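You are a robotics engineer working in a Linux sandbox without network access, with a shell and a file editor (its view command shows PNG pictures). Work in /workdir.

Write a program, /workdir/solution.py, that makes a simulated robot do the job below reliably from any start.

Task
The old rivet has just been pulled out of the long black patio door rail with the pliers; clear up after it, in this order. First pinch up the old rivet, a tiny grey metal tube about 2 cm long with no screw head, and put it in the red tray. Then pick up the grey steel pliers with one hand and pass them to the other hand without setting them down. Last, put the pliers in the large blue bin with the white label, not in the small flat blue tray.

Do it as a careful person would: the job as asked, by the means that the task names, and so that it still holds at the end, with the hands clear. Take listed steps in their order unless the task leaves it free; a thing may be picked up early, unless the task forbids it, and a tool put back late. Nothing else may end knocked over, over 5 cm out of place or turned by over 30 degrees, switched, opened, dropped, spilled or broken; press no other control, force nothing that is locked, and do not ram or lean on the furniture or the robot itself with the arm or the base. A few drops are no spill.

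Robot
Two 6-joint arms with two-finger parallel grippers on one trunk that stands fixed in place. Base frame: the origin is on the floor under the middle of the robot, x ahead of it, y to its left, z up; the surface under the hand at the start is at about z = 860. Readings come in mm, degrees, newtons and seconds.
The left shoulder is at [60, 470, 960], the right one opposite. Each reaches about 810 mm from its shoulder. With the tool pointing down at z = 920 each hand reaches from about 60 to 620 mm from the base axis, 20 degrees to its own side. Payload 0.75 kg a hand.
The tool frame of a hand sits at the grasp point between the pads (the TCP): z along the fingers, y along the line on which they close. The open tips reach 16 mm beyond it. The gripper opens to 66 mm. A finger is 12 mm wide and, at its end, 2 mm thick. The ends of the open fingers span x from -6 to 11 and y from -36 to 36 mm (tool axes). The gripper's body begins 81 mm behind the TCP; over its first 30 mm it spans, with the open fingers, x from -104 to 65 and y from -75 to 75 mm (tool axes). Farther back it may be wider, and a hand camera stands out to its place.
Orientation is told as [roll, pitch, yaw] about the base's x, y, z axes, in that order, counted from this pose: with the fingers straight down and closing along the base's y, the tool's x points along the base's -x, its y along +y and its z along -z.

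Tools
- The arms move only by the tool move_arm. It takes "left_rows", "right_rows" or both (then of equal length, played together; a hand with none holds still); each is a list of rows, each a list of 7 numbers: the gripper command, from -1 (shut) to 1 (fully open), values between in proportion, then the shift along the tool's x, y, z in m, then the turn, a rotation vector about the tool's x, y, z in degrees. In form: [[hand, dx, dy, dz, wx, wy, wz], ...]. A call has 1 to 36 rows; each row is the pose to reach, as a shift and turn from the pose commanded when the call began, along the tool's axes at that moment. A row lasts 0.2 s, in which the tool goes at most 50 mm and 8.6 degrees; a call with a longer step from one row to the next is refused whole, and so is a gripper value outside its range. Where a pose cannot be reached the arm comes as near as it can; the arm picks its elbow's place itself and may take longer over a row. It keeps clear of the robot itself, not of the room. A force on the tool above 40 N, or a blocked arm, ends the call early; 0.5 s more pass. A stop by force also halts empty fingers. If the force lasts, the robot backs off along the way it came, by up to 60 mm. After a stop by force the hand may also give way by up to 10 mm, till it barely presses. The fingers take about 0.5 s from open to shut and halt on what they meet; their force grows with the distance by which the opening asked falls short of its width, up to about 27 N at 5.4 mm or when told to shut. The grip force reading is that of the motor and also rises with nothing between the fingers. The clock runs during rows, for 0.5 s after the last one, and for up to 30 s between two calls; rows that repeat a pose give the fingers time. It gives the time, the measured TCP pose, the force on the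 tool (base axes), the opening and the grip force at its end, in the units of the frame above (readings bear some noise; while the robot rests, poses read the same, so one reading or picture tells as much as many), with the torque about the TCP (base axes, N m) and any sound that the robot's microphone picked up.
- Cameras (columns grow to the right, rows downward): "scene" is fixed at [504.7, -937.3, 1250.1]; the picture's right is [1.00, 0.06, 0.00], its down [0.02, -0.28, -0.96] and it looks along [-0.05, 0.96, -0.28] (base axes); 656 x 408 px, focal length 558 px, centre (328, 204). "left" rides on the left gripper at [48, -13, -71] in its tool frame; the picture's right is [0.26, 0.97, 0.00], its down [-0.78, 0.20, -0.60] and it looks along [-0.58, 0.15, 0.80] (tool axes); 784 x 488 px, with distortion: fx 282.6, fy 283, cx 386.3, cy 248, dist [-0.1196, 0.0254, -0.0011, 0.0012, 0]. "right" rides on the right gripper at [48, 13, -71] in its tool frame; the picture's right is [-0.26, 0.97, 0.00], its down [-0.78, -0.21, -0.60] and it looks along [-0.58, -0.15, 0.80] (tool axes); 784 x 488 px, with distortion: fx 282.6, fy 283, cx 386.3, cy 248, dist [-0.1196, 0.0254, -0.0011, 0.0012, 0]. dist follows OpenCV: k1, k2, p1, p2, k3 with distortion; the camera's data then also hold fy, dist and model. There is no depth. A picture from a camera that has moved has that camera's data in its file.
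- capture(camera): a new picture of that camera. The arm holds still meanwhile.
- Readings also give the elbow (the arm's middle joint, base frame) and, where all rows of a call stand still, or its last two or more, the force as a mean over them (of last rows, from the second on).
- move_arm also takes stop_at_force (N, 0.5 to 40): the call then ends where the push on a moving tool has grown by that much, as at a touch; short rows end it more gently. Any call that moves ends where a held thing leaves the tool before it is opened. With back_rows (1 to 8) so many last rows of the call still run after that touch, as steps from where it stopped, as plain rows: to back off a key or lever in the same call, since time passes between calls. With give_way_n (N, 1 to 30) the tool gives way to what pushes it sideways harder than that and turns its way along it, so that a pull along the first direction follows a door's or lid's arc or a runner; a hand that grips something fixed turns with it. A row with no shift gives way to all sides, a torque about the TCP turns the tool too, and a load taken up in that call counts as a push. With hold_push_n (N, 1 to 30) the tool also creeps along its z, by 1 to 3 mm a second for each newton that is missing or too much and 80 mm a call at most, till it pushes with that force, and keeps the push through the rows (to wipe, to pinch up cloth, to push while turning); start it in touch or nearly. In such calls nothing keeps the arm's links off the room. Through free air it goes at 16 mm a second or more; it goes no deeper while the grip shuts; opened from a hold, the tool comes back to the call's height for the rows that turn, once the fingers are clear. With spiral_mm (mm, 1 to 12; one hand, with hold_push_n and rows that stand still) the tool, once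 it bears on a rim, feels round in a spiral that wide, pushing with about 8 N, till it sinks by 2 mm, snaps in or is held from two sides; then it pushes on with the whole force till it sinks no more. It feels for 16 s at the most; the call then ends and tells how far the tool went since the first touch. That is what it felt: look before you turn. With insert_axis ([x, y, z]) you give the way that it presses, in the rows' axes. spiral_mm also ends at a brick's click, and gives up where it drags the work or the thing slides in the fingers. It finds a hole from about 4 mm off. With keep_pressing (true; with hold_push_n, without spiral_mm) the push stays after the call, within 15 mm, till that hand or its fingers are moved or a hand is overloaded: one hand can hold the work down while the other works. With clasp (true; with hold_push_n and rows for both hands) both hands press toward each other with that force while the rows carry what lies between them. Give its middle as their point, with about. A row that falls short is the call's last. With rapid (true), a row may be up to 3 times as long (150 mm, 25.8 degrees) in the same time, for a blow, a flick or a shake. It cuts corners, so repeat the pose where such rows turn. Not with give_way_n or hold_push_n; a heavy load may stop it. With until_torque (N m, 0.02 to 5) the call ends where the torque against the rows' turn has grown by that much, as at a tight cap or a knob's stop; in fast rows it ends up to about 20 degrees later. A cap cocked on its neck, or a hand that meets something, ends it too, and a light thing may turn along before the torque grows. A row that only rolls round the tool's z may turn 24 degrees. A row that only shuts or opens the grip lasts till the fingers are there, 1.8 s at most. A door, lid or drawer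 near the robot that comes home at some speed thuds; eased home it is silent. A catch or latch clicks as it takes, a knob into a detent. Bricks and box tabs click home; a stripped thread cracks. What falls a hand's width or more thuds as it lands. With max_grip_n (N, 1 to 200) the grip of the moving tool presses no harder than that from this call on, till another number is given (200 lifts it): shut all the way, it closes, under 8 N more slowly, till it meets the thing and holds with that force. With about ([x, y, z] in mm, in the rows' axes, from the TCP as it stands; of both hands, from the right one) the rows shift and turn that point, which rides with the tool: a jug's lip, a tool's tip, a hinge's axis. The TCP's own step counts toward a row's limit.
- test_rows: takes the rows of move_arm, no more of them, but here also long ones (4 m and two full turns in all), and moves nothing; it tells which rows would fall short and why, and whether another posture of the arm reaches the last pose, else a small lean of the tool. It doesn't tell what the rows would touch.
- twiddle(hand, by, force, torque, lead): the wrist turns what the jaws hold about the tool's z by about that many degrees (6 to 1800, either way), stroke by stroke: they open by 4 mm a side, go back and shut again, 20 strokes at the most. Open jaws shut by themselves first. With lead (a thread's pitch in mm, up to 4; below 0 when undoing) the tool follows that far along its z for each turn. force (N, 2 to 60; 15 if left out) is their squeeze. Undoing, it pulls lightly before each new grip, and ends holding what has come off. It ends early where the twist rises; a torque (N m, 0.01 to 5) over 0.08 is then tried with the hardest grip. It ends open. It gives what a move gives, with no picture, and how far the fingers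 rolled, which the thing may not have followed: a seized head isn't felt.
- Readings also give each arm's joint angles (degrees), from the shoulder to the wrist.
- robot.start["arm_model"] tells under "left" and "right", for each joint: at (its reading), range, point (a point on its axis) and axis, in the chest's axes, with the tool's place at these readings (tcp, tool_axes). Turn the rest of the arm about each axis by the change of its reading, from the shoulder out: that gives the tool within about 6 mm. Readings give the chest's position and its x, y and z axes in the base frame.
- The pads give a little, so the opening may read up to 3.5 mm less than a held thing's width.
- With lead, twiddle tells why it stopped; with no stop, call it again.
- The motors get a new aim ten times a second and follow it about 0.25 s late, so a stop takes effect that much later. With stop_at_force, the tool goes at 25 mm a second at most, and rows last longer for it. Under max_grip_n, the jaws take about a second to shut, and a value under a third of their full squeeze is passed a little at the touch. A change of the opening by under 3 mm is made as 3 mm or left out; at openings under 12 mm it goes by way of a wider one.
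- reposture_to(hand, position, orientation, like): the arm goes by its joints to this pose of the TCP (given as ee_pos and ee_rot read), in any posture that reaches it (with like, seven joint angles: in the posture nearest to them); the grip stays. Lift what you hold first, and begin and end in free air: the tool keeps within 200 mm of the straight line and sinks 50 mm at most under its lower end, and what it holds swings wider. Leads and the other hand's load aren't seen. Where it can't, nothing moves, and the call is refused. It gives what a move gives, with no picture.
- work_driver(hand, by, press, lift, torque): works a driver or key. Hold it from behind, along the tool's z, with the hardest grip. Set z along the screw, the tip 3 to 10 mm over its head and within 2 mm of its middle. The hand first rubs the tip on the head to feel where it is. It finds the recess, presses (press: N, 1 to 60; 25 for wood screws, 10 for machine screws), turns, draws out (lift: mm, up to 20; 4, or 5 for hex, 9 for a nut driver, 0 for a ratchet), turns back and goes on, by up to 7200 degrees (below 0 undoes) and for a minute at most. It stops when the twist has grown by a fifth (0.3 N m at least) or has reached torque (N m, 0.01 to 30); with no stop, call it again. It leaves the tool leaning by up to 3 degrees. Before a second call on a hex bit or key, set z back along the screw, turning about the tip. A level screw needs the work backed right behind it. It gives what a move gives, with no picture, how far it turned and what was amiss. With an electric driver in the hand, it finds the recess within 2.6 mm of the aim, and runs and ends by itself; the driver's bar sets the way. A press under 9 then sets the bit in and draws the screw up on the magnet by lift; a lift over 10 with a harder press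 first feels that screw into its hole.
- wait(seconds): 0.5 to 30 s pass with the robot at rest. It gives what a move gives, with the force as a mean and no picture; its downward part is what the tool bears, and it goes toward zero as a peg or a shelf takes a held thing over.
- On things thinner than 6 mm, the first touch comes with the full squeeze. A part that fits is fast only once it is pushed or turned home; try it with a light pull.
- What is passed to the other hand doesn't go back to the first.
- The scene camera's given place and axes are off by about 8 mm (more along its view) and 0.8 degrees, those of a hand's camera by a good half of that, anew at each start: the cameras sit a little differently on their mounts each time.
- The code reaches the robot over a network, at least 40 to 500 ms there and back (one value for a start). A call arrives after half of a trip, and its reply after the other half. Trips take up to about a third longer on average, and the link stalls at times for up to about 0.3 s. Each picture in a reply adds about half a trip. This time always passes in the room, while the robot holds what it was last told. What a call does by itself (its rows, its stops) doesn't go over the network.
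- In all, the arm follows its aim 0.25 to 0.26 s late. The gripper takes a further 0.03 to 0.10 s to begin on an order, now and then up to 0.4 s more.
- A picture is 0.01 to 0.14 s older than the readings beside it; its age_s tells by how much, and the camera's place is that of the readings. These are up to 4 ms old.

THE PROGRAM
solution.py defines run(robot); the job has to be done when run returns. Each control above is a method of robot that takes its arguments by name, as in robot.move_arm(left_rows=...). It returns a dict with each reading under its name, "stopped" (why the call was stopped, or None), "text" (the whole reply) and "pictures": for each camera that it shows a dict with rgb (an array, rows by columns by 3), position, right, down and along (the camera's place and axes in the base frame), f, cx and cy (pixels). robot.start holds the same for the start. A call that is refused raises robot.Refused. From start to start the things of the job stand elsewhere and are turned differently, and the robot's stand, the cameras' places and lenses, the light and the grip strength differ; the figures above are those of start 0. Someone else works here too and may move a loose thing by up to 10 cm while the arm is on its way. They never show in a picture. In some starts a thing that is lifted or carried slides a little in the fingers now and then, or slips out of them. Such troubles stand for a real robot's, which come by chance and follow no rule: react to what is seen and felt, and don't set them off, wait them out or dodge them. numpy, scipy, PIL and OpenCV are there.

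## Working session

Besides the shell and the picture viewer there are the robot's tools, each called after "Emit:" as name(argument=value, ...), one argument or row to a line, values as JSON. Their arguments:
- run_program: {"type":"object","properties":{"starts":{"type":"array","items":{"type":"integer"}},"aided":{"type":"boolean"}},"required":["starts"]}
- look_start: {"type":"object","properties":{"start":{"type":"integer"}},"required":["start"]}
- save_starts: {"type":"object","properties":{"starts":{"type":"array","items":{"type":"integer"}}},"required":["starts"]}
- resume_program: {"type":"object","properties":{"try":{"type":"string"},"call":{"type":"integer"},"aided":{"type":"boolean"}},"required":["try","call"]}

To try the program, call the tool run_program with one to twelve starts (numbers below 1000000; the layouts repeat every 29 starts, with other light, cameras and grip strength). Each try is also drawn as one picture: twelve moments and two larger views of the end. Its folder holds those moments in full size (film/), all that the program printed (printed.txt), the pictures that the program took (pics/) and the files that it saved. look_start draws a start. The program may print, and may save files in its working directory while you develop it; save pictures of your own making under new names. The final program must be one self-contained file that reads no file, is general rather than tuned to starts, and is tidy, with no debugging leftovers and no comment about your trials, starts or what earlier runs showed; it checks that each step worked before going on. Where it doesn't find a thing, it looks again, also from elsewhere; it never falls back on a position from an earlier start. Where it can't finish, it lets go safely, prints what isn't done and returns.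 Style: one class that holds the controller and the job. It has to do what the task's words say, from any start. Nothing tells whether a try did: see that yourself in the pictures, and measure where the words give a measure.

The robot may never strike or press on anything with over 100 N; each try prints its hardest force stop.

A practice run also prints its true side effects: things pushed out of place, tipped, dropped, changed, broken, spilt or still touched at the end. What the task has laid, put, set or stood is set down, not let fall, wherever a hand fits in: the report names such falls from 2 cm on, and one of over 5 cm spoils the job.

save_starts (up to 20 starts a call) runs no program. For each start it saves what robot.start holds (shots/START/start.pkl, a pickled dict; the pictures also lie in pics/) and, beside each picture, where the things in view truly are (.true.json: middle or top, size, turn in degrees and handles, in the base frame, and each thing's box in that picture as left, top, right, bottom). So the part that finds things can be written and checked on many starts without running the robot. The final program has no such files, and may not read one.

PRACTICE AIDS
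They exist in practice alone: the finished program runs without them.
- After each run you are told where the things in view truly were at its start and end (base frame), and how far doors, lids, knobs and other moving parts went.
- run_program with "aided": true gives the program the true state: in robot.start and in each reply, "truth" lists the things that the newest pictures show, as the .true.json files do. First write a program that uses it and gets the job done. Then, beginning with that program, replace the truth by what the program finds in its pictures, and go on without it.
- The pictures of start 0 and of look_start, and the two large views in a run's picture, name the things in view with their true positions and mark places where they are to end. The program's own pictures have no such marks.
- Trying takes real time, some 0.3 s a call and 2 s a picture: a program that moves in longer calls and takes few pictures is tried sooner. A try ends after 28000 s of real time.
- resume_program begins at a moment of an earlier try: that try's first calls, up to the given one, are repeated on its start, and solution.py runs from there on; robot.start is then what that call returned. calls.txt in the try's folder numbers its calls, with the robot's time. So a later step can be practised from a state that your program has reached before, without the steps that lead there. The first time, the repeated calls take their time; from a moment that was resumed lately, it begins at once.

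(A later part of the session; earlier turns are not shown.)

```bash
cd /workdir/src; cat see.py
```

```text
from geo import *
# Shapes. A finger's y counts outward from half the opening.

FINGER_EDGES = [((7.7, 0.1, 16.6), (-2.15, 0.0, 16.4), np.linspace(0.2, 0.8, 5)),
                ((-2.15, 0.0, 16.4), (-26.44, 6.73, -50.0), np.linspace(0.03, 0.9, 20)),
                ((16.91, 22.33, -30.0), (7.72, 2.18, 16.0), np.linspace(0.15, 0.96, 16))]
FINGER_PARTS = [np.array([(7.7, 0, 16.5), (-2.2, 0, 16.5), (7.7, 2.2, 16.5), (-2.2, 2.2, 16.5), (17, 22.5, -30),
                          (-19, 22.5, -30), (18, 5.5, -38), (-26.6, 6.8, -52), (-26.6, 27, -52), (19, 26, -40)]),
                np.array([(x, y, z) for y in (6.5, 28) for x, z in
                          ((18, -37), (23, -42.5), (26, -46.5), (27, -51), (25.5, -55), (20, -66), (-26, -66), (-26.6, -52))])]
BOXES = {'tray': np.array([150.0, 120.0, 30.0]), 'bin': np.array([170.0, 200.0, 60.0])}
BOX_WALL = 3.0
RIVET_SIZE = np.array([23.0, 5.0])

# One half of the shut pliers, counter-clockwise, with the bolt at the origin and x toward the jaws.
PLIERS_EDGES = [[(41.5, 0.5), (41.8, 3)],
                [(41.5, 3.2), (36.2, 7), (29.5, 10.2), (22, 12.6), (13, 13.9), (-5, 13.9)],
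                [(-33.2, -5), (-54, -12.4), (-74.1, -16.4), (-94, -19.1), (-114, -20.4), (-133.9, -20), (-152.9, -18.3)],
                [(-157.2, -20.7), (-157.2, -22.3)],
                [(-152.8, -22.3), (-133.9, -25.1), (-114, -25.6), (-94.1, -24.5), (-74.1, -22), (-54.1, -18.4),
                 (-31.9, -12.7), (-20, -12.9), (-8, -13.5)],
                [(16.3, 3.9), (22, 5.9), (27, 4.2)],
                [(31, 0.3), (40.5, 0.3)]]
PLIERS_THICKNESS = 8.0
PLIERS_BLOCKS = [np.array(list(product(x, (-y, y), (-9, 9)))) for x, y in (((20, 44), 11), ((-30, 25), 16), ((-160, -30), 24))]
PLIERS_MIDDLE = -58.0
PLIERS_BALANCE = -42.0


def finger_points(points, side, width):
    return (points + [0, width / 2, 0]) * [1, side, 1]


def along_edges(corners, gap):
    """Points spread along a polyline, and its direction at each."""
    points, ways = [], []
    for a, b in zip(corners, corners[1:]):
        a, b = np.array(a, float), np.array(b, float)
        count = max(int(norm(b - a) / gap), 3)
        points.append(a + (np.arange(count)[:, None] + 0.5) / count * (b - a))
        ways.append(np.tile(unit(b - a), (count, 1)))
    return np.concatenate(points), np.concatenate(ways)


def box_corners(size, radius=7.5):
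    angles = np.radians([quarter + part for quarter in (0, 90, 180, 270) for part in (0, 45, 90)])
    signs = np.repeat([(1, 1), (-1, 1), (-1, -1), (1, -1)], 3, 0)
    ring = signs * (size[:2] / 2 - radius) + radius * np.column_stack([np.cos(angles), np.sin(angles)])
    return np.array([(x, y, z) for z in (2.0, size[2]) for x, y in ring])


def box_outline(size, _, camera):
    """The silhouette of a box seen from a camera pose given in the box's frame."""
    corners = box_corners(size)
    seen = carry(inv(camera), corners)
    hull = cv2.convexHull((seen[:, :2] / np.maximum(seen[:, 2:], 5)).astype(np.float32), returnPoints=False).ravel()
    points, ways = along_edges(corners[np.r_[hull, hull[0]]], 3.0)
    return points, ways, points - [0, 0, size[2] / 2], np.zeros_like(points)


def pliers_outline(hinge, camera, face=False):
    """The silhouette of the pliers, or the rim of their near face, and how its points move as the hinge opens by a degree."""
    points, ways = (np.concatenate(part) for part in zip(*(along_edges(edge, 2.5) for edge in PLIERS_EDGES)))
    lapped = (points[:, 0] > -31) & (points[:, 0] < 11)
    points, ways = (carry(spin(z=hinge / 2), np.pad(part, ((0, 0), (0, 1)))) for part in (points, ways))
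    out, opening = np.cross(ways, UP), np.cross(UP, points) * np.radians(0.5)
    halves = []
    for flip in (np.ones(3), np.array([1, -1, -1])):
        eye = place_of(camera) * flip
        lower = ((((eye - points) * out).sum(1) > 0) & (not face)) == (eye[2] > 0)
        height = np.where(lower, np.where(lapped, 0, -0.5), 0.5) * PLIERS_THICKNESS
        halves.append(np.array([points + height[:, None] * UP, ways, out, opening]) * flip)
    return np.concatenate(halves, 1)


def pliers_polygons(hinge):
    half = np.concatenate(PLIERS_EDGES[:5] + [[(11, -12), (11, 0)]] + PLIERS_EDGES[5:])
    half = carry(spin(z=hinge / 2), np.pad(half, ((0, 0), (0, 1))))[:, :2]
    return [half, half * [1, -1]]


def rectangle(size):
    return [np.array([(1, 1), (-1, 1), (-1, -1), (1, -1)]) * np.asarray(size[:2]) / 2]


# Pictures

def lens_of(picture):
    return Rec(focal=np.array([picture['f'], picture.get('fy', picture['f'])]), centre=np.array([picture['cx'], picture['cy']]),
               dist=np.array(picture.get('dist', np.zeros(5)), float), shape=picture['rgb'].shape[:2])


def camera_of(picture):
    u, _, v = np.linalg.svd(np.column_stack([picture['right'], picture['down'], picture['along']]))
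    return pose(u @ v, picture['position'])


def to_pixels(lens, points):
    x, y = (np.clip(points[..., k] / np.maximum(points[..., 2], 1e-3), -4, 4) for k in (0, 1))
    k1, k2, p1, p2, k3 = lens.dist
    r = x * x + y * y
    gain = 1 + r * (k1 + r * (k2 + r * k3))
    bent = np.stack([x * gain + 2 * p1 * x * y + p2 * (r + 2 * x * x), y * gain + p1 * (r + 2 * y * y) + 2 * p2 * x * y], -1)
    return bent * lens.focal + lens.centre


def disc(radius):
    return cv2.getStructuringElement(cv2.MORPH_ELLIPSE, (2 * radius + 1,) * 2)


def sample(image, pixels):
    return map_coordinates(image, [pixels[..., 1], pixels[..., 0]], order=1, mode='nearest')


def project(view, points):
    """The pixels of points, and whether the picture shows them clear of the fingers."""
    seen = carry(inv(view.camera), points)
    pixels = to_pixels(view.lens, seen)
    inside = ((pixels > 3) & (pixels < np.array(view.lens.shape[::-1]) - 4)).all(-1)
    ahead = seen[..., 2] > np.maximum(15, 0.4 * norm(seen[..., :2], axis=-1))
    return pixels, inside & ahead & (sample(view.hidden, pixels) < 0.5)


def pixel_size(view, frame):
    return norm(place_of(frame) - place_of(view.camera)) / view.lens.focal[0]


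def cover(lens, camera, parts):
    """The pixels that convex parts take up in a camera's picture."""
    mask = np.zeros(lens.shape, np.uint8)
    for part in parts:
        seen = carry(inv(camera), part)
        seen = seen[seen[:, 2] > 2]
        hull = cv2.convexHull((seen[:, :2] / seen[:, 2:]).astype(np.float32))[:, 0]
        border = np.concatenate([np.linspace(a, b, 60) for a, b in zip(hull, np.roll(hull, -1, 0))])
        pixels = to_pixels(lens, np.pad(border, ((0, 0), (0, 1)), constant_values=1))
        cv2.fillPoly(mask, [np.round(np.clip(pixels, -3000, 3000)).astype(np.int32)], 1)
    return mask.astype(np.float32)


def make_view(picture, tool, mount, width, held=()):
    """A picture with its maps: log brightness, and how much each pixel looks like the tray, the bin, steel or clutter.

    The steel has an olive tint; on the tray and the bin it is what lacks their colour. The solid maps have such gaps filled.
    """
    lens = lens_of(picture)
    rgb = cv2.GaussianBlur(picture['rgb'].astype(np.float32), (0, 0), 0.9) + 4
    fingers = [finger_points(part, side, width) for side, part in product((-1, 1), FINGER_PARTS)]
    hidden, grey = cv2.dilate(cover(lens, mount, [*fingers, *held]), disc(4)), rgb.mean(2)
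    plain = (hidden < 0.5) & (np.ptp(rgb, axis=2) < 0.25 * grey)
    white = np.median(rgb[plain & (grey >= np.median(grey[plain]))], 0) if plain.any() else np.full(3, 128, np.float32)
    rgb *= white.mean() / white
    red, green, blue = cv2.split(rgb)
    olive = np.log(green) - 0.35 * np.log(red) - 0.65 * np.log(blue)
    lit = np.clip((rgb.max(2) - 25) / 20, 0, 1)
    redness = (red - green) / (red + green) - 2 * np.maximum(np.abs(green - blue) / (green + blue) - 0.15, 0)
    blueness = (blue - red) / (blue + red) - 2 * np.maximum((red - green) / (red + green), 0)
    view = Rec(lens=lens, tool=tool, camera=tool @ mount, hidden=hidden, light=np.log(grey),
               tray=np.clip((redness - 0.09) / 0.18, 0, 1) * lit, bin=np.clip((blueness - 0.1) / 0.14, 0, 1) * lit,
               steel=np.clip(olive / 0.09, -0.3, 1.3) * lit, solid={})
    for kind in BOXES:
        colour = getattr(view, kind)
        area = binary_fill_holes(cv2.morphologyEx((colour > 0.25).astype(np.uint8), cv2.MORPH_CLOSE, disc(7)))
        area = cv2.erode(area.astype(np.uint8), disc(2)) > 0
        view.steel, view.solid[kind] = np.where(area, 1 - colour, view.steel), np.where(area, 1, colour)
    odd = (grey < 0.35 * white.mean()) | (np.ptp(rgb, axis=2) > 0.4 * grey)
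    view.clutter = (odd & (view.tray < 0.3) & (view.bin < 0.3)).astype(np.float32)
    return view


def peer_into(view, box, size):
    """A view cut down to what shows through the opening of a box."""
    rim = box_corners(size - [2 * BOX_WALL, 2 * BOX_WALL, 0])[12:]
    return Rec(**{**vars(view), 'hidden': np.maximum(view.hidden, 1 - cover(view.lens, view.camera, [carry(box, rim)]))})


def strongest_edges(image, pixels, normals, reach, rising=0.0):
    """Along each normal, the place where the image falls most steeply, and by how much. A rise counts by the given share."""
    steps = np.linspace(-reach, reach, 41)
    spots = pixels[:, None] + steps[:, None] * normals[:, None]
    drop = sample(image, spots - normals[:, None]) - sample(image, spots + normals[:, None])
    drop = np.maximum(drop, -rising * drop)
    best = (drop * (1 - 0.4 * (steps / reach) ** 2 * (reach > 3))).argmax(1)
    rows = np.arange(len(best))
    return spots[rows, best], drop[rows, best] * (best > 0) * (best < len(steps) - 1)


def calibrate_mount(picture, mount, width):
    """The camera's true pose on the gripper, from the edges of the fingers, and the share of them that fit."""
    lens, points, ahead, sides = lens_of(picture), [], [], []
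    for side, (a, b, parts) in product((-1, 1), FINGER_EDGES):
        for store, offset in ((points, 0), (ahead, 0.01)):
            store.append(finger_points(a + (parts[:, None] + offset) * np.subtract(b, a), side, width))
        sides += [side] * len(parts)
    points, ahead, sides = np.concatenate(points), np.concatenate(ahead), np.array(sides)

    def outline(camera):
        pixels = to_pixels(lens, carry(inv(camera), points))
        way = unit(to_pixels(lens, carry(inv(camera), ahead)) - pixels)
        return pixels, way[..., ::-1] * [-1, 1] * sides[:, None]

    def mounted(six):
        return shift(*six[:3]) @ mount @ spin(*six[3:])

    dark = -cv2.GaussianBlur(picture['rgb'].mean(2).astype(np.float32), (0, 0), 0.8)
    trial = grid(x=np.arange(-13, 14), y=np.arange(-13, 14), z=np.arange(-16, 17, 2))
    pixels, normals = outline(shift(trial.x, trial.y, trial.z) @ mount)
    root = np.sqrt(-dark)
    best = np.clip(sample(root, pixels + 3 * normals) - sample(root, pixels - 3 * normals), -2, 3).sum(1).argmax()
    six = np.array([trial.x[best], trial.y[best], trial.z[best], 0, 0, 0])
    for reach in (7, 4, 2):
        edges, drop = strongest_edges(dark, *outline(mounted(six)), reach)

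        def misfit(six):
            pixels, normals = outline(mounted(six))
            return np.r_[((edges - pixels) * normals).sum(1) * (drop > 8) / 0.3, six / [4, 4, 5, 0.45, 0.45, 0.45]]

        fit = least_squares(misfit, six, loss='cauchy')
        six = fit.x
    return mounted(six), ((drop > 8) & (np.abs(fit.fun[:-6]) < 2)).reshape(2, -1).mean(1).min()


def flatten(view, image, plane, half, step):
    """An image as it lies on a plane, seen square on, and where the picture shows that plane."""
    ticks = np.arange(-(half // step), half // step + 1) * step
    pixels, seen = project(view, carry(plane, vector(ticks[None], ticks[:, None], 0)))
    return cv2.remap(image, pixels.astype(np.float32), None, cv2.INTER_LINEAR), seen


def edge_ways(image, faint):
    """The edges of an image as complex numbers that tell their direction, whichever side is the brighter."""
    rows, columns = np.gradient(image.astype(np.float32))
    return (columns + 1j * rows) ** 2 / (columns ** 2 + rows ** 2 + faint ** 2)


def match_shape(evidence, step, polygons, band, yaws, radius=np.inf, count=1):
    """The best places for a shape on a map of edge_ways, or on one that is 1 where it fits, -1 where not and 0 where unknown."""
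    half = int((max(norm(p, axis=1).max() for p in polygons) + band) / step) + 2
    scores = []
    for yaw in yaws:
        inside = np.zeros((2 * half + 1,) * 2, np.uint8)
        for polygon in polygons:
            turned = polygon @ spin(z=yaw)[:2, :2].T / step + half
            cv2.fillPoly(inside, [np.round(turned * 16).astype(np.int32)], 1, shift=4)
        around = cv2.dilate(inside, disc(round(band / step))) - inside
        stencil = inside / inside.sum() - around / around.sum()
        if np.iscomplexobj(evidence):
            stencil = edge_ways(cv2.GaussianBlur(inside * 1.0, (0, 0), 0.5), 0.3)
        scores.append(correlate(evidence, stencil / np.abs(stencil).sum(), 'same', 'fft').real)
    ticks = (np.arange(len(evidence)) - len(evidence) // 2) * step
    x, y = np.meshgrid(ticks, ticks)
    best, turn = np.where(np.hypot(x, y) <= radius, np.max(scores, 0), -1), np.argmax(scores, 0)
    found = []
    for _ in range(count):
        at = np.unravel_index(best.argmax(), best.shape)
        found.append((float(best[at]), shift(x[at], y[at]) @ spin(z=yaws[turn[at]])))
        best[np.hypot(x - x[at], y - y[at]) < half * step] = -1
    return found


def fit_outline(view, image, outline, frame, hinge, doubt, reaches, rising=0.0):
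    """Move a model until its silhouette lies on the edges of an image.

    doubt tells how far the frame may be off in height and in tilt about the point under the hand.
    """
    pivot = shift(*carry(inv(frame), place_of(view.tool))[:2])
    spread = np.array([40, 40, doubt[0], doubt[1], doubt[1], 8, 6])
    change = np.zeros(7)

    def moved(change):
        return frame @ pivot @ nudge(change) @ inv(pivot)

    for reach in reaches:
        now, opened = moved(change), change[6]
        points, ways, out, opening = outline(hinge + opened, inv(now) @ view.camera)
        pixels, shown = project(view, carry(now, points))
        ahead = project(view, carry(now, points + 0.1 * ways))[0] - pixels
        normals = unit(ahead)[:, ::-1] * [1, -1]
        normals *= np.sign(((project(view, carry(now, points + 0.1 * unit(out)))[0] - pixels) * normals).sum(1))[:, None]
        edges, drop = strongest_edges(image, pixels, normals, reach, rising)
        good = shown & (drop > 0.12) & (sample(view.hidden, edges + 2 * normals) < 0.5)
        slack = np.hypot(1, 0.4 * view.lens.focal[0] / norm(points - place_of(inv(now) @ view.camera), axis=1))

        def misfit(change):
            seen = carry(inv(view.camera) @ moved(change), points + (change[6] - opened) * opening)
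            return ((edges - to_pixels(view.lens, seen)) * normals).sum(1) / slack

        for _ in range(4):
            gaps = misfit(change)
            slopes = np.column_stack([(misfit(change + step) - gaps) / 0.01 for step in 0.01 * np.eye(7)])
            weights = good / (1 + (3 * gaps / reach) ** 2) / max(reach, 2) ** 2
            change -= np.linalg.solve(slopes.T @ (weights[:, None] * slopes) + np.diag(spread ** -2.0),
                                      slopes.T @ (weights * gaps) + change / spread ** 2)
    close = good & (np.abs(misfit(change)) < 1.3)
    return Rec(pose=moved(change), hinge=hinge + change[6], shown=shown.mean(), fit=close.sum() / max(shown.sum(), 1),
               gain=norm(ahead, axis=1) @ (2 * close - shown))


def find_box(view, kind, plane, radius, doubt, known, least=0.28):
    """The tray or the bin within a radius of a plane's origin, or None unless the least share of its outline is seen.

    A corner alone fits either way round, so the known pose is preferred.
    """
    size, step, image = BOXES[kind], 4.0, view.solid[kind]
    (low, low_seen), (high, high_seen) = (flatten(view, image, plane @ shift(z=z), radius + 150, step) for z in (4, size[2]))
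    evidence = np.where(low_seen & (low < 0.5) | high_seen & (high < 0.5), -1, 1.0 * high_seen)
    starts = [] if known is None else [(levelled(known), 1.1)]
    for yaws in np.arange(0, 180, 5).reshape(2, -1):
        score, spot = match_shape(evidence, step, rectangle(size), 20, yaws, radius)[0]
        starts += [(plane @ spot @ shift(x, y), 1) for x, y in ((0, 0), (12, 0), (-12, 0), (0, 12), (0, -12)) if score > 0.2]
    fits = [(fit_outline(view, image, partial(box_outline, size), start, 0, doubt, (20, 12, 8, 4, 2)), bias) for start, bias in starts]
    box, _ = max(fits, key=lambda pair: pair[0].gain * pair[1], default=(None, 0))
    return box if box and box.fit > 0.65 and box.fit * box.shown > least else None


def pliers_guesses(evidence, step, plane, radius, turn, hinges):
    """Rough poses of the pliers on a map of a plane, one for each opening of the hinge, the likeliest first."""
    guesses = []
    for hinge in hinges:
        polygons = [polygon - [PLIERS_MIDDLE, 0] for polygon in pliers_polygons(hinge)]
        score, spot = match_shape(evidence, step, polygons, 8, np.arange(-turn, turn + 1, 5), radius)[0]
        guesses.append(Rec(score=score, hinge=hinge, pose=plane @ spot @ shift(-PLIERS_MIDDLE)))
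    return sorted(guesses, key=lambda guess: -guess.score)


def find_pliers(view, frames, radius, turn=180, hinges=(2, 11, 22), doubt=(4, 2.5)):
    """The pliers within a radius and a turn of one of the frames where they may lie, found by their colour, or None."""
    guesses, fits, step = [], [], 2.0
    for frame in frames:
        plane = frame @ shift(PLIERS_MIDDLE)
        steel, seen = flatten(view, view.steel, plane, radius + 120, step)
        guesses += pliers_guesses((2 * np.clip(steel, 0, 1) - 1) * seen, step, plane, radius, turn, hinges)
    for guess in sorted(guesses, key=lambda guess: -guess.score)[:3]:
        if guess.score > 0.12:
            scale = 150 / max(norm(place_of(guess.pose) - place_of(view.camera)), 100)
            reaches = (max(10 * scale, 4), max(6 * scale, 3), 3, 2, 2)
            fits.append(fit_outline(view, view.steel, pliers_outline, guess.pose, guess.hinge, doubt, reaches))
    return max((fit for fit in fits if fit.fit > 0.55 and fit.shown > 0.35), key=lambda fit: fit.gain, default=None)


def find_held_pliers(view, frames, radius, turn, hinges, doubt):
    """The same for pliers in the air, found by their edges, as the walls behind them have their colour."""
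    fits, step = [], 2.0
    for frame in frames:
        plane = frame @ shift(PLIERS_MIDDLE)
        light, seen = flatten(view, view.light, plane @ shift(z=PLIERS_THICKNESS / 2), radius + 120, step)
        edges = edge_ways(light, 0.04) * cv2.erode(seen.astype(np.uint8), disc(1))
        for guess in pliers_guesses(edges, step, plane, radius, turn, hinges)[:2]:
            fits.append(fit_outline(view, 3 * view.light, partial(pliers_outline, face=True), guess.pose, guess.hinge, doubt,
                                    (8, 6, 4, 3, 2, 2), rising=0.5))
    return max((fit for fit in fits if fit.fit > 0.55 and fit.shown > 0.4), key=lambda fit: fit.gain, default=None)


def follow_held_pliers(view, pliers, radius):
    """A better pose for pliers in the air whose pose is roughly known; the known one if the view shows none."""
    trial = grid(depth=(-radius / 2, 0, radius / 2), droop=(-6, 0, 6))
    frames = pliers.pose @ shift(PLIERS_MIDDLE, 0, trial.depth) @ spin(y=trial.droop) @ shift(-PLIERS_MIDDLE)
    found = find_held_pliers(view, frames, radius, 5, (pliers.hinge,), (radius / 3, 4))
    return found if found and found.fit > 0.62 else pliers


def speck_in_tray(view, tray):
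    """Whether something that is not red shows on the tray's floor."""
    size = BOXES['tray']
    red, seen = flatten(peer_into(view, tray, size), view.tray, tray @ shift(z=BOX_WALL + RIVET_SIZE[1] / 2), 80, 1.0)
    y, x = np.abs(np.indices(red.shape) - len(red) // 2)
    floor = (x < size[0] / 2) & (y < size[1] / 2) & (cv2.erode(seen.astype(np.uint8), disc(2)) > 0)
    return (floor & (red < 0.5)).sum() > 0.25 * RIVET_SIZE.prod()


def fine_edges(view, plane, half, step):
    """How sharp the edges on a plane are, with soft shadows left out, and where the picture shows that plane."""
    light, seen = flatten(view, view.light, plane, half, step)
    narrow, wide = 0.33 / step, (1 + 0.8 * pixel_size(view, plane)) / step
    fine = cv2.GaussianBlur(light, (0, 0), narrow) - cv2.GaussianBlur(light, (0, 0), wide)
    seen = cv2.erode(seen.astype(np.uint8), disc(round(wide))) > 0
    return np.hypot(*np.gradient(fine)) * wide * seen, seen


def find_rivets(view, plane, radius):
    """Small bars that stand out from an even ground near a plane's origin, the likeliest first."""
    plane = plane @ shift(z=RIVET_SIZE[1] / 2)
    slope, seen = fine_edges(view, plane, radius + 25, 1.0)
    slope = cv2.morphologyEx(slope, cv2.MORPH_CLOSE, disc(2))
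    evidence = (2 * np.clip(slope / (0.015 + 6 * np.median(slope[seen] if seen.any() else 1)), 0, 1) - 1) * seen
    rivets = []
    for score, spot in match_shape(evidence, 1.0, rectangle(RIVET_SIZE + 1.5), 6, np.arange(0, 180, 10), radius, 12):
        rivet = measure_rivet(view, plane @ spot) if score > 0.42 else None
        if rivet:
            rivet.score = score
            rivets.append(rivet)
    return sorted(rivets, key=lambda rivet: rivet.crowd + abs(rivet.length - RIVET_SIZE[0]) / 30 - rivet.score / 2)


def measure_rivet(view, frame):
    """Centre and turn a frame on the sharp edges of a small bar; None unless it is grey, stands alone and has the rivet's size."""
    step, half = 0.33, 22
    for _ in range(4):
        slope, seen = fine_edges(view, frame, half, step)
        y, x = (np.indices(slope.shape) - len(slope) // 2) * step
        window = seen & (np.abs(x) < 16) & (np.abs(y) < 6.5)
        if window.sum() < 2000:
            return None
        slope /= np.percentile(slope[window], 95) + 1e-6
        weight = np.clip(slope - 0.4, 0, 0.3) * window
        points = np.column_stack([x[weight > 0], y[weight > 0]])
        if len(points) < 20:
            return None
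        moments = np.cov(points.T, aweights=weight[weight > 0])
        turn = spin(z=np.degrees(np.arctan2(2 * moments[0, 1], moments[0, 0] - moments[1, 1])) / 2)
        along, across = (points @ turn[:2, :2]).T
        low, high = np.column_stack([np.percentile(along, (1, 99)), np.percentile(across, (3, 97))])
        frame = frame @ turn @ shift(*(low + high) / 2)
    blur = 3 * pixel_size(view, frame)
    length, width = high - low - blur
    ends = max((slope[(side * x > 14 + blur) & (np.abs(y) < 5)] > 0.4).mean() for side in (-1, 1))
    sides = sorted((slope[(side * y > 6 + blur) & (np.abs(y) < 14) & (np.abs(x) < 18)] > 0.4).mean() for side in (-1, 1))
    middle = project(view, carry(frame, vector(np.linspace(-8, 8, 9), 0, 0)))[0]
    colour = max(sample(view.tray, middle).mean(), sample(view.bin, middle).mean())
    light = flatten(view, view.light, frame, half, step)[0]
    core = np.percentile(light[(np.abs(x) < 9) & (np.abs(y) < 2)], 90)
    flanks = [light[(np.abs(x) < 9) & (np.abs(side * y - 4 - blur / 3) < 0.5)].mean() for side in (-1, 1)]
    alone = ends < 0.08 and sides[0] < 0.03 and np.ptp(flanks) < min(0.6, 0.4 + core - max(flanks))
    if alone and 18 < length < 28 and 1 < width < 7.5 and colour < 0.75:
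        return Rec(pose=frame, length=length, width=width, crowd=ends + sides[1])
    return None
```

```bash
cd /workdir/src; cat plan.py; sed -n 1,330p ctl.py
```

```text
from see import *
# Planning

WORK_AREA = shift(550, -50, BENCH_Z)
MAP_HALF, MAP_STEP = 500, 5.0
SURVEY_SPOTS = [(400, -40), (400, 110), (420, -220), (600, 110), (760, -200), (620, -80), (630, -260)]
TRAVEL_HEIGHT = 110.0
RIVET_OPENING = 22.0
RIVET_WIDTHS, HANDLE_WIDTHS, BODY_WIDTHS = (1.5, 7.5), (3.0, 12.0), (20.0, 44.0)
EMPTY_WIDTH = 1.2
# The opening that fingers across both halves read, and the place along the pliers that goes with it.
BODY_TAPER = ((23, 26, 31, 34, 39), (-21, -26, -34, -39, -55))
# Kinds of grasp: places along the pliers with the best first, sides (0: across both halves), largest roll, opening.
PLIERS_GRASPS = {'handle': ((-76, -84, -92, -100), (-1, 1), 32, 24.0), 'balance': ((-36,), (0,), 8, 58.0),
                 'head': ((-10, 10), (0,), 8, 54.0), 'handle end': ((-115, -135), (-1, 1), 32, 24.0)}
TAKE_AT, TAKE_DEPTH = -31.0, 9.0
FLIP = spin(x=180)
HOPELESS = 130


def hand_points(width):
    """Points along the edges of the fingers, the gripper's body and its cameras, in the tool's frame."""
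    lines = [[(x0, y0, 16.5), (x1, y1, -30), (x2, y2, -52), (x2, y2, -81)] for x0, y0, x1, y1, x2, y2 in
             ((7.7, 2.2, 17, 22.5, 27, 28), (-2.2, 2.2, -19, 22.5, -27, 28), (7.7, 0, 17, 5, 27, 7), (-2.2, 0, -19, 5, -27, 7))]
    finger = np.concatenate([np.vstack([line[0], along_edges(line, 12)[0]]) for line in lines])
    blocks = [((-30, 30), (-75, 75), -81), ((-30, 30), (-75, 75), -130), ((35, 63), (-28, 28), -74), ((-104, 65), (-32, 32), -92),
              ((-104, 65), (-32, 32), -130)]
    body = [along_edges([(x[i], y[j], z) for i, j in ((0, 0), (0, 1), (1, 1), (1, 0), (0, 0))], 16)[0] for x, y, z in blocks]
    body += [[(x[i], y[j], z) for i, j in product((0, 1), repeat=2)] for x, y, z in blocks]
    return np.concatenate([finger_points(finger, -1, width), finger_points(finger, 1, width), *body])


def pliers_points(hinge=0):
    flat = np.concatenate(pliers_polygons(hinge))
    return np.pad(flat, ((0, 0), (0, 1)), constant_values=-PLIERS_THICKNESS / 2)


def box_gap(box, size, points, within=False):
    """How far points stay from a box's walls and rim, from outside or from within."""
    local = carry(inv(box), points)
    over = np.abs(local[..., :2]) - size[:2] / 2 + 7.5
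    side = norm(np.maximum(over, 0), axis=-1) + np.minimum(over.max(-1), 0) - 7.5
    side, above = -side - BOX_WALL if within else side, local[..., 2] - size[2]
    return np.where((side > 0) & (above > 0), np.hypot(side, above), np.maximum(side, above))


def lack(value, wanted, scale):
    return (np.maximum(wanted - value, 0) / scale) ** 2


def leaning(yaw, pitch, roll):
    """A tool whose fingertips stand at the origin; at a yaw of 0 its camera is on the side of -x."""
    return spin(z=yaw) @ spin(y=pitch) @ spin(x=roll) @ DOWN @ TIP_TO_TOOL


def fingertips(width):
    return np.array([(x, side * (width / 2 + 2.2), TIP[2]) for x in (-2.2, 7.7) for side in (-1, 1)])


def on_ground(tools, width):
    """Tools raised so that the lowest corner of their fingertips is at z = 0."""
    return shift(z=-carry(tools, fingertips(width))[..., 2].min(-1)) @ tools


def grip_line(x, side, hinge):
    """The frame of a handle's middle line at x (side 0: of the line between the halves), in the frame of the pliers."""
    marks, offsets = [-134, -114, -94, -74, -54], [22.5, 23.0, 21.8, 19.2, 15.4]
    slope = (np.interp(x + 4, marks, offsets) - np.interp(x - 4, marks, offsets)) / 8
    return spin(z=-side * hinge / 2) @ shift(x, side * np.interp(x, marks, offsets)) @ spin(z=side * np.degrees(slope))


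def body_holds(yaw, pitch):
    """Poses of the pliers in the frame of a tool whose fingers lie across both halves."""
    return inv(shift(TAKE_AT) @ leaning(yaw, pitch, 0) @ shift(z=TAKE_DEPTH))


def diagonals():
    """The four ways in which the pliers fit on the bin's floor, in the bin's frame."""
    return spin(z=np.array([53.0, 127.0, 233.0, 307.0])) @ shift(-PLIERS_MIDDLE + 8, 0, BOX_WALL + PLIERS_THICKNESS / 2)


from plan import *
class Job:
    """Controls the two arms and does the job.

    A move that is stopped, ends far from its goal or loses a load raises InterruptedError, which ends the present step.
    The next step begins from what the hands hold and the cameras show.
    """

    def __init__(self, robot):
        self.robot, self.state = robot, robot.start
        self.hands = self.left, self.right = self.new_hand('left'), self.new_hand('right')
        self.places, self.tried = {}, []
        self.clutter = np.zeros((2 * int(MAP_HALF // MAP_STEP) + 1,) * 2, bool)
        self.carried, self.fumbled, self.receiver, self.failed_passes = set(), set(), None, 0

    # Controller

    def new_hand(self, name):
        start = self.robot.start
        tool, chain = read_pose(start, name), chain_of(start, name)
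        nominal = inv(tool) @ camera_of(start['pictures'][name])
        return Rec(name=name, chain=chain, side=np.sign(chain.shoulder[1]), aim=tool, opening=FULL_OPENING, load=None, exit=None,
                   nominal=nominal, mount=nominal, mount_fit=0.0, tilt=np.eye(3),
                   home=shift(270, 0.75 * chain.shoulder[1], BENCH_Z + 260) @ DOWN,
                   sag=np.array([0, -1.2, -0.25, 0, -0.1, 0]), friction=np.array([0.19, 0.85, 0.32, 0.23, 0.22, 0.2]))

    def other(self, hand):
        return self.left if hand is self.right else self.right

    def holder(self):
        return next((hand for hand in self.hands if hand.load), None)

    def tool(self, hand):
        """The tool's pose as read, with the tilt that the pictures have shown."""
        return turned(hand.tilt, read_pose(self.state, hand.name))

    def tip(self, hand):
        return carry(self.tool(hand), TIP)

    def joints(self, hand):
        return inverse(hand.chain, read_pose(self.state, hand.name))[0]

    def joints_for(self, hand, tools):
        return inverse(hand.chain, within_reach(hand.chain, turned(hand.tilt.T, tools)))[0]

    def room(self, hand, tools):
        return inverse(hand.chain, turned(hand.tilt.T, tools))[1]

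    def width(self, hand):
        return self.state[hand.name + '_grip_width']

    def load_parts(self, hand):
        return [carry(hand.load.pose, part) for part in PLIERS_BLOCKS] if hand.load and hand.load.kind == 'pliers' else []

    def send(self, hand, aims, **options):
        """Play tool poses as rows."""
        for first in range(0, len(aims), 36):
            part = np.array(aims[first:first + 36])
            steps = inv(hand.aim) @ part
            grip = np.full(len(part), 2 * hand.opening / FULL_OPENING - 1)
            rows = np.column_stack([grip, place_of(steps) / 1000, turn_of(steps)])
            self.state = self.robot.move_arm(**{hand.name + '_rows': rows.tolist()}, **options)
            hand.aim = read_pose(self.state, hand.name) if self.state['stopped'] else part[-1]
            self.check_loads()
            if self.state['stopped']:
                raise InterruptedError(self.state['stopped'])

    def check_loads(self):
        for hand in self.hands:
            if hand.load and self.width(hand) < EMPTY_WIDTH:
                kind, hand.load = hand.load.kind, None
                self.places[kind] = pose(place=self.tip(hand))
                self.fumbled.add(kind)
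                raise InterruptedError(f'the {kind} slipped out of the {hand.name} hand')

    def follow(self, hand, path, pace=1.0, free=True):
        """Take the joints along a path, leading each by the sag and friction that it has shown so far.

        A free move ends with the lead for friction taken back, so that the arm doesn't creep on.
        """
        if (np.abs(np.clip(path[-1], *hand.chain.limits.T) - path[-1]) > 6).any():
            raise InterruptedError(f'a pose is out of reach for the {hand.name} arm')
        path, leads, way = np.clip(path, *(hand.chain.limits + [2, -2]).T), [], np.zeros(6)
        for step in np.diff(path, axis=0):
            way = np.clip(way + step / 0.12, -1, 1)
            leads.append(hand.sag + hand.friction * way)
        course = np.vstack([inverse(hand.chain, hand.aim)[0], path[1:] + leads])
        poses = forward(hand.chain, course)
        steps = inv(poses[:-1]) @ poses[1:]
        effort = np.max([norm(place_of(steps), axis=1) / 30, norm(turn_of(steps), axis=1) / 5.5,
                         np.abs(np.diff(course, axis=0)).max(1) / 6], 0)
        effort = np.r_[0, np.cumsum(effort + 1e-6)] / pace
        count = int(effort[-1]) + 3
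        speed = np.minimum(np.minimum(np.arange(count), np.arange(count)[::-1]) + 1, 3)
        marks = np.cumsum(speed) / speed.sum() * effort[-1]
        rows = np.column_stack([np.interp(marks, effort, column) for column in course.T])
        ending = [rows[-1], rows[-1], path[-1] + hand.sag] if free else [rows[-1]]
        self.send(hand, forward(hand.chain, np.vstack([rows, *ending])))
        if norm(place_of(forward(hand.chain, path[-1])) - place_of(self.tool(hand))) > 45:
            raise InterruptedError(f'the {hand.name} arm fell short')
        if free:
            miss = np.clip(path[-1] - self.joints(hand), -1.5, 1.5)
            hand.sag += 0.4 * miss
            hand.friction = np.clip(hand.friction + 0.25 * miss * way, 0.05, 1.6)

    def slide(self, hand, goal, pace=0.6, free=True):
        """Move the tool on a straight line."""
        here = self.tool(hand)
        part, step = np.linspace(0, 1, 25)[:, None], inv(here) @ goal
        path = self.joints_for(hand, here @ shift(*(part * place_of(step)).T) @ spin(*(part * turn_of(step)).T))
        self.follow(hand, path, pace, free)

    def settle(self, hand, goal, within=3.0):
        """Slide to a pose and correct until the fingertips are read there."""
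        for _ in range(4):
            self.slide(hand, goal)
            if norm(self.tip(hand) - carry(goal, TIP)) < within:
                break

    def rise(self, hand):
        """Leave a tight place by its exit, and take the fingertips up to the height for travel."""
        if hand.exit is not None:
            goal, hand.exit = hand.exit, None
            self.slide(hand, goal)
        tool = self.tool(hand)
        missing = BENCH_Z + TRAVEL_HEIGHT + (30 if self.load_parts(hand) else 0) - self.tip(hand)[2]
        if missing > 15:
            way = UP if hand.load else unit(UP - tool[:3, 2])
            self.slide(hand, pose(place=way * missing / way[2]) @ tool, 0.5 if hand.load else 0.8)

    def travel(self, hand, goal, opening=FULL_OPENING):
        """Go to a pose by the joints, in an arc that keeps the hand and its load above the things on the bench."""
        self.rise(hand)
        hand.opening = 0 if hand.load else opening
        points = np.vstack([hand_points(FULL_OPENING), *self.load_parts(hand)])
        path = np.linspace(self.joints(hand), self.joints_for(hand, goal), 40)
        arc = np.sin(np.linspace(0, np.pi, 40))[:, None] * [0, -2, 0, 0, 0, 0]
        for _ in range(15):
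            lowest = carry(forward(hand.chain, path), points)[..., 2].min(1)
            if lowest.min() > min(lowest[0], lowest[-1], BENCH_Z + TRAVEL_HEIGHT) - 3:
                break
            path = path + arc
        self.follow(hand, path, 0.6 if hand.load else 1.0)

    def park(self, hand):
        if norm(place_of(self.tool(hand)) - place_of(hand.home)) > 40:
            self.travel(hand, hand.home)

    def set_out(self, hand, goal, opening=FULL_OPENING):
        """Travel with the other arm out of the way."""
        self.park(self.other(hand))
        self.travel(hand, goal, opening)

    def touch(self, hand, goal):
        """Bring the fingertips down at a pose, then lower the arm from its shoulder until they bear lightly on what is there."""
        self.slide(hand, goal @ shift(z=-2), 0.35, free=False)
        step = np.degrees(3.5 / norm(self.tip(hand) - hand.chain.shoulder)) * np.eye(6)[1]
        stalls = 0
        for _ in range(8):
            before = self.tip(hand)[2]
            self.send(hand, [forward(hand.chain, inverse(hand.chain, hand.aim)[0] + step)] * 2)
            stalls = stalls + 1 if before - self.tip(hand)[2] < 1.2 else 0
            if stalls > 1 or stalls and self.state[hand.name + '_contact_force'][2] > 10:
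                break

    def grip(self, hand, opening, **options):
        hand.opening = float(np.clip(opening, 0, FULL_OPENING))
        for _ in range(3):
            with suppress(InterruptedError):
                return self.send(hand, [hand.aim] * 4, **options)

    def seize(self, hand, kind, widths, held, passed=False):
        """Shut the fingers on a thing at a pose in the tool's frame. They open again unless it has the right width.

        Fingers that close on a slant stop half way, so that the arm can follow the lower one down.
        """
        opening, half_way = hand.opening, max(widths[1], 13)
        if 0.1 < abs(self.tool(hand)[2, 1]) and not passed:
            self.grip(hand, half_way)
        self.grip(hand, 0)
        if widths[0] < self.width(hand) < widths[1]:
            hand.load = Rec(kind=kind, pose=held, passed=passed)
            self.carried.add(kind)
        else:
            self.grip(hand, opening)
        return hand.load is not None

    def let_go(self, hand, by=14):
        if hand.load:
            self.places[hand.load.kind] = self.tool(hand) @ hand.load.pose @ shift(PLIERS_MIDDLE * (hand.load.kind == 'pliers'))
        hand.load = None
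        self.grip(hand, self.width(hand) + by, max_grip_n=200)

    # Looking

    def view_of(self, hand, picture):
        if hand.mount_fit < 0.85 and self.width(hand) > FULL_OPENING - 1:
            mount, fit = calibrate_mount(picture, hand.nominal, self.width(hand))
            if fit > hand.mount_fit:
                hand.mount, hand.mount_fit = mount, fit
        tool = turned(hand.tilt, camera_of(picture) @ inv(hand.nominal))
        return make_view(picture, tool, hand.mount, self.width(hand), self.load_parts(hand))

    def look(self, hand):
        return self.view_of(hand, self.robot.capture(camera=hand.name)['pictures'][hand.name])

    def level(self, hand, view, frame):
        """Learn the hand's true tilt from a thing that lies flat; returns that thing's corrected frame."""
        turn = spin(*np.degrees(np.cross(frame[:3, 2], UP)))[:3, :3]
        hand.tilt = turn @ hand.tilt
        correction = turned(turn, view.tool) @ inv(view.tool)
        view.tool, view.camera = correction @ view.tool, correction @ view.camera
        return correction @ frame

    def see_boxes(self, hand, view, below=None):
        """Update the places of the tray and the bin; returns the kinds that the view shows. Less will do of the one below the hand."""
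        view.boxes = []
        for kind in sorted(BOXES, key=lambda kind: -getattr(view, kind).sum()):
            doubt = (4, 0.7 if view.boxes else 2.5)
            box = find_box(view, kind, WORK_AREA, 400, doubt, self.places.get(kind), 0.2 if kind == below else 0.3)
            if box and tilt_of(box.pose) < 9:
                self.places[kind] = box.pose if view.boxes else self.level(hand, view, box.pose)
                view.boxes.append(kind)
        return view.boxes

    def see_clutter(self, view):
        (low, low_seen), (high, high_seen) = (flatten(view, view.clutter, WORK_AREA @ shift(z=z), MAP_HALF, MAP_STEP) for z in (10, 35))
        solid = cv2.morphologyEx(((low > 0.5) & (high > 0.5)).astype(np.uint8), cv2.MORPH_OPEN, np.ones((3, 3))) > 0
        self.clutter = np.where(low_seen & high_seen, solid, self.clutter)

    def gaze(self, hand, target, distance, aside):
        """Look at a place on the bench from above, past the fingertips. A hand that holds the pliers leaves it to the other."""
        hand = self.other(hand) if self.load_parts(hand) else hand
        eye, way = place_of(hand.mount), place_of(target) - hand.chain.shoulder
        trial = grid(yaw=np.degrees(np.arctan2(way[1], way[0])) + aside * hand.side + np.array([-30, 0, 30]), pitch=range(-50, 21, 5))
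        tools = (shift(target[0, 3], target[1, 3], BENCH_Z) @ spin(z=trial.yaw) @ spin(y=trial.pitch) @ DOWN
                 @ shift(*-(eye + distance * unit(TIP + [20, 0, 0] - eye))))
        cost = lack(self.room(hand, tools), 12, 10) + ((trial.pitch - 5) / 20) ** 2 + ((trial.yaw - trial.yaw.mean()) / 30) ** 2
        cost += lack(tools[:, 2, 3], BENCH_Z + TRAVEL_HEIGHT + 15, 5)
        self.set_out(hand, tools[cost.argmin()])
        view = self.look(hand)
        self.see_boxes(hand, view)
        self.see_clutter(view)
        return view

    def outlooks(self, kind, hand=None, distance=250):
        """Views from ever more places: of the place where a thing was last seen, then of the whole work area."""
        spots = [shift(x, y, BENCH_Z) for x, y in SURVEY_SPOTS[::1 if kind in ('rivet', 'tray') else -1]]
        hint = self.places.get(kind)
        if hint is not None:
            for aside in (0, 70):
                yield self.gaze(hand or self.nearer_hand(hint), hint, distance, aside), hint
            spots.sort(key=lambda spot: apart(spot, hint))
        for aside, spot in product((0, -45), spots):
            yield self.gaze(self.nearer_hand(spot), spot, distance, aside), spot

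    def nearer_hand(self, frame):
        return self.left if frame[1, 3] > 60 else self.right

    def locate_box(self, kind, hand=None):
        if not any(kind in view.boxes for view, _ in self.outlooks(kind, hand, 290)):
            raise LookupError(f'the {kind} was not found')

    def inside(self, kind, frame):
        return kind in self.places and (np.abs(place_of(inv(self.places[kind]) @ frame)[:2]) < BOXES[kind][:2] / 2).all()

    def box_around(self, frame):
        return next((kind for kind in BOXES if self.inside(kind, frame)), None)

    def first_look(self):
        for hand in self.hands:
            view = self.view_of(hand, self.robot.start['pictures'][hand.name])
            self.see_boxes(hand, view)
            self.see_clutter(view)
            pliers = find_pliers(view, [WORK_AREA @ shift(z=4)], 350, hinges=(9,))
            if pliers:
                self.places['pliers'] = pliers.pose @ shift(PLIERS_MIDDLE)
            rivet = self.rivet_near(view, levelled(self.tool(hand)), 300)
            if rivet is not None:
                self.places['rivet'] = rivet

    # Choosing poses

    def crowding(self, points, within=None):
        """A cost for sets of points that come near the tray, the bin or other things on the bench."""
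        cost = sum(lack(box_gap(self.places[kind], size, points, kind == within).min(-1), 11, 2.5)
                   for kind, size in BOXES.items() if kind in self.places)
        free = np.minimum(cv2.distanceTransform((~self.clutter).astype(np.uint8), cv2.DIST_L2, 3), 50) * MAP_STEP
        side = sample(free, (points - place_of(WORK_AREA))[..., :2] / MAP_STEP + len(free) // 2)
        return cost + (0 if within else lack(np.maximum(side, points[..., 2] - BENCH_Z - 50).min(-1), 20, 8))

    def choose(self, hand, tools, cost, opening, within=None):
        """The index and the cost of the best of some tool poses for a hand. Poses that were tried before count for less."""
        room = self.room(hand, tools)
        cost = cost + lack(room, 6, 8) + lack(room, 0, 0.7)
        for tool in self.tried:
            cost += 2.5 * np.exp(-(apart(tools, tool) / 30) ** 2 - (norm(turn_of(inv(tool) @ tools), axis=1) / 25) ** 2)
        short = np.argsort(cost)[:1500]
        points = hand_points(opening)
        placed = carry(tools[short], points)
        cost = cost[short] + self.crowding(placed, within) + lack(placed[:, points[:, 2] < -70, 2].min(1), BENCH_Z + 35, 5)
        return short[cost.argmin()], cost.min()

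    def rivet_grasp(self, hand, rivet):
        """The tool's pose for pinching the rivet, in the frame of the ground under it."""
        trial = grid(yaw=[turn + skew for turn in (0, 180) for skew in (-24, -12, 0, 12, 24)], pitch=range(-40, 41, 5), roll=range(-32, 33, 4))
        grasps = on_ground(leaning(trial.yaw, trial.pitch, trial.roll), RIVET_OPENING)
        twist = self.joints_for(hand, rivet @ grasps)[:, 5]
        cost = (trial.roll / 12) ** 2 + (trial.pitch / 25) ** 2 + (np.sin(np.radians(trial.yaw)) / 0.2) ** 2 + (twist / 200) ** 2
        best, cost = self.choose(hand, rivet @ grasps, cost, RIVET_OPENING, self.box_around(rivet))
        return Rec(tool=grasps[best], cost=cost)

    def rivet_drop(self, hand):
        """The tool's pose for leaving the rivet on the tray's floor."""
        tray = self.places['tray']
        way = place_of(tray) - hand.chain.shoulder
        trial = grid(back=(0, 15, 30), yaw=(-30, 0, 30), pitch=range(-45, 1, 3), lift=(0, 6, 12))
        tools = (pose(place=place_of(tray)) @ spin(z=np.degrees(np.arctan2(way[1], way[0])))
                 @ shift(-trial.back, 0, BOX_WALL + 2 + trial.lift) @ on_ground(leaning(trial.yaw, trial.pitch, 0), 6))
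        cost = (trial.back / 20) ** 2 + (trial.yaw / 40) ** 2 + (trial.pitch / 30) ** 2 + (trial.lift / 7) ** 2
        best, cost = self.choose(hand, tools, cost, 16, 'tray')
        return Rec(tool=tools[best], cost=cost)

    def pliers_grasp(self, hand, pliers, wanted):
        """The best grasp of the lying pliers; those not of the wanted kind only serve to draw them nearer."""
        options = []
        for kind, (xs, sides, rolls, opening) in PLIERS_GRASPS.items():
            trial = grid(x=xs, side=sides, yaw=(0, 180), pitch=range(-40, 41, 5), roll=range(-rolls, rolls + 1, 4))
            lines = grip_line(trial.x, trial.side, pliers.hinge)
            grasps = shift(z=-PLIERS_THICKNESS / 2) @ on_ground(leaning(trial.yaw, trial.pitch, trial.roll), opening)
```

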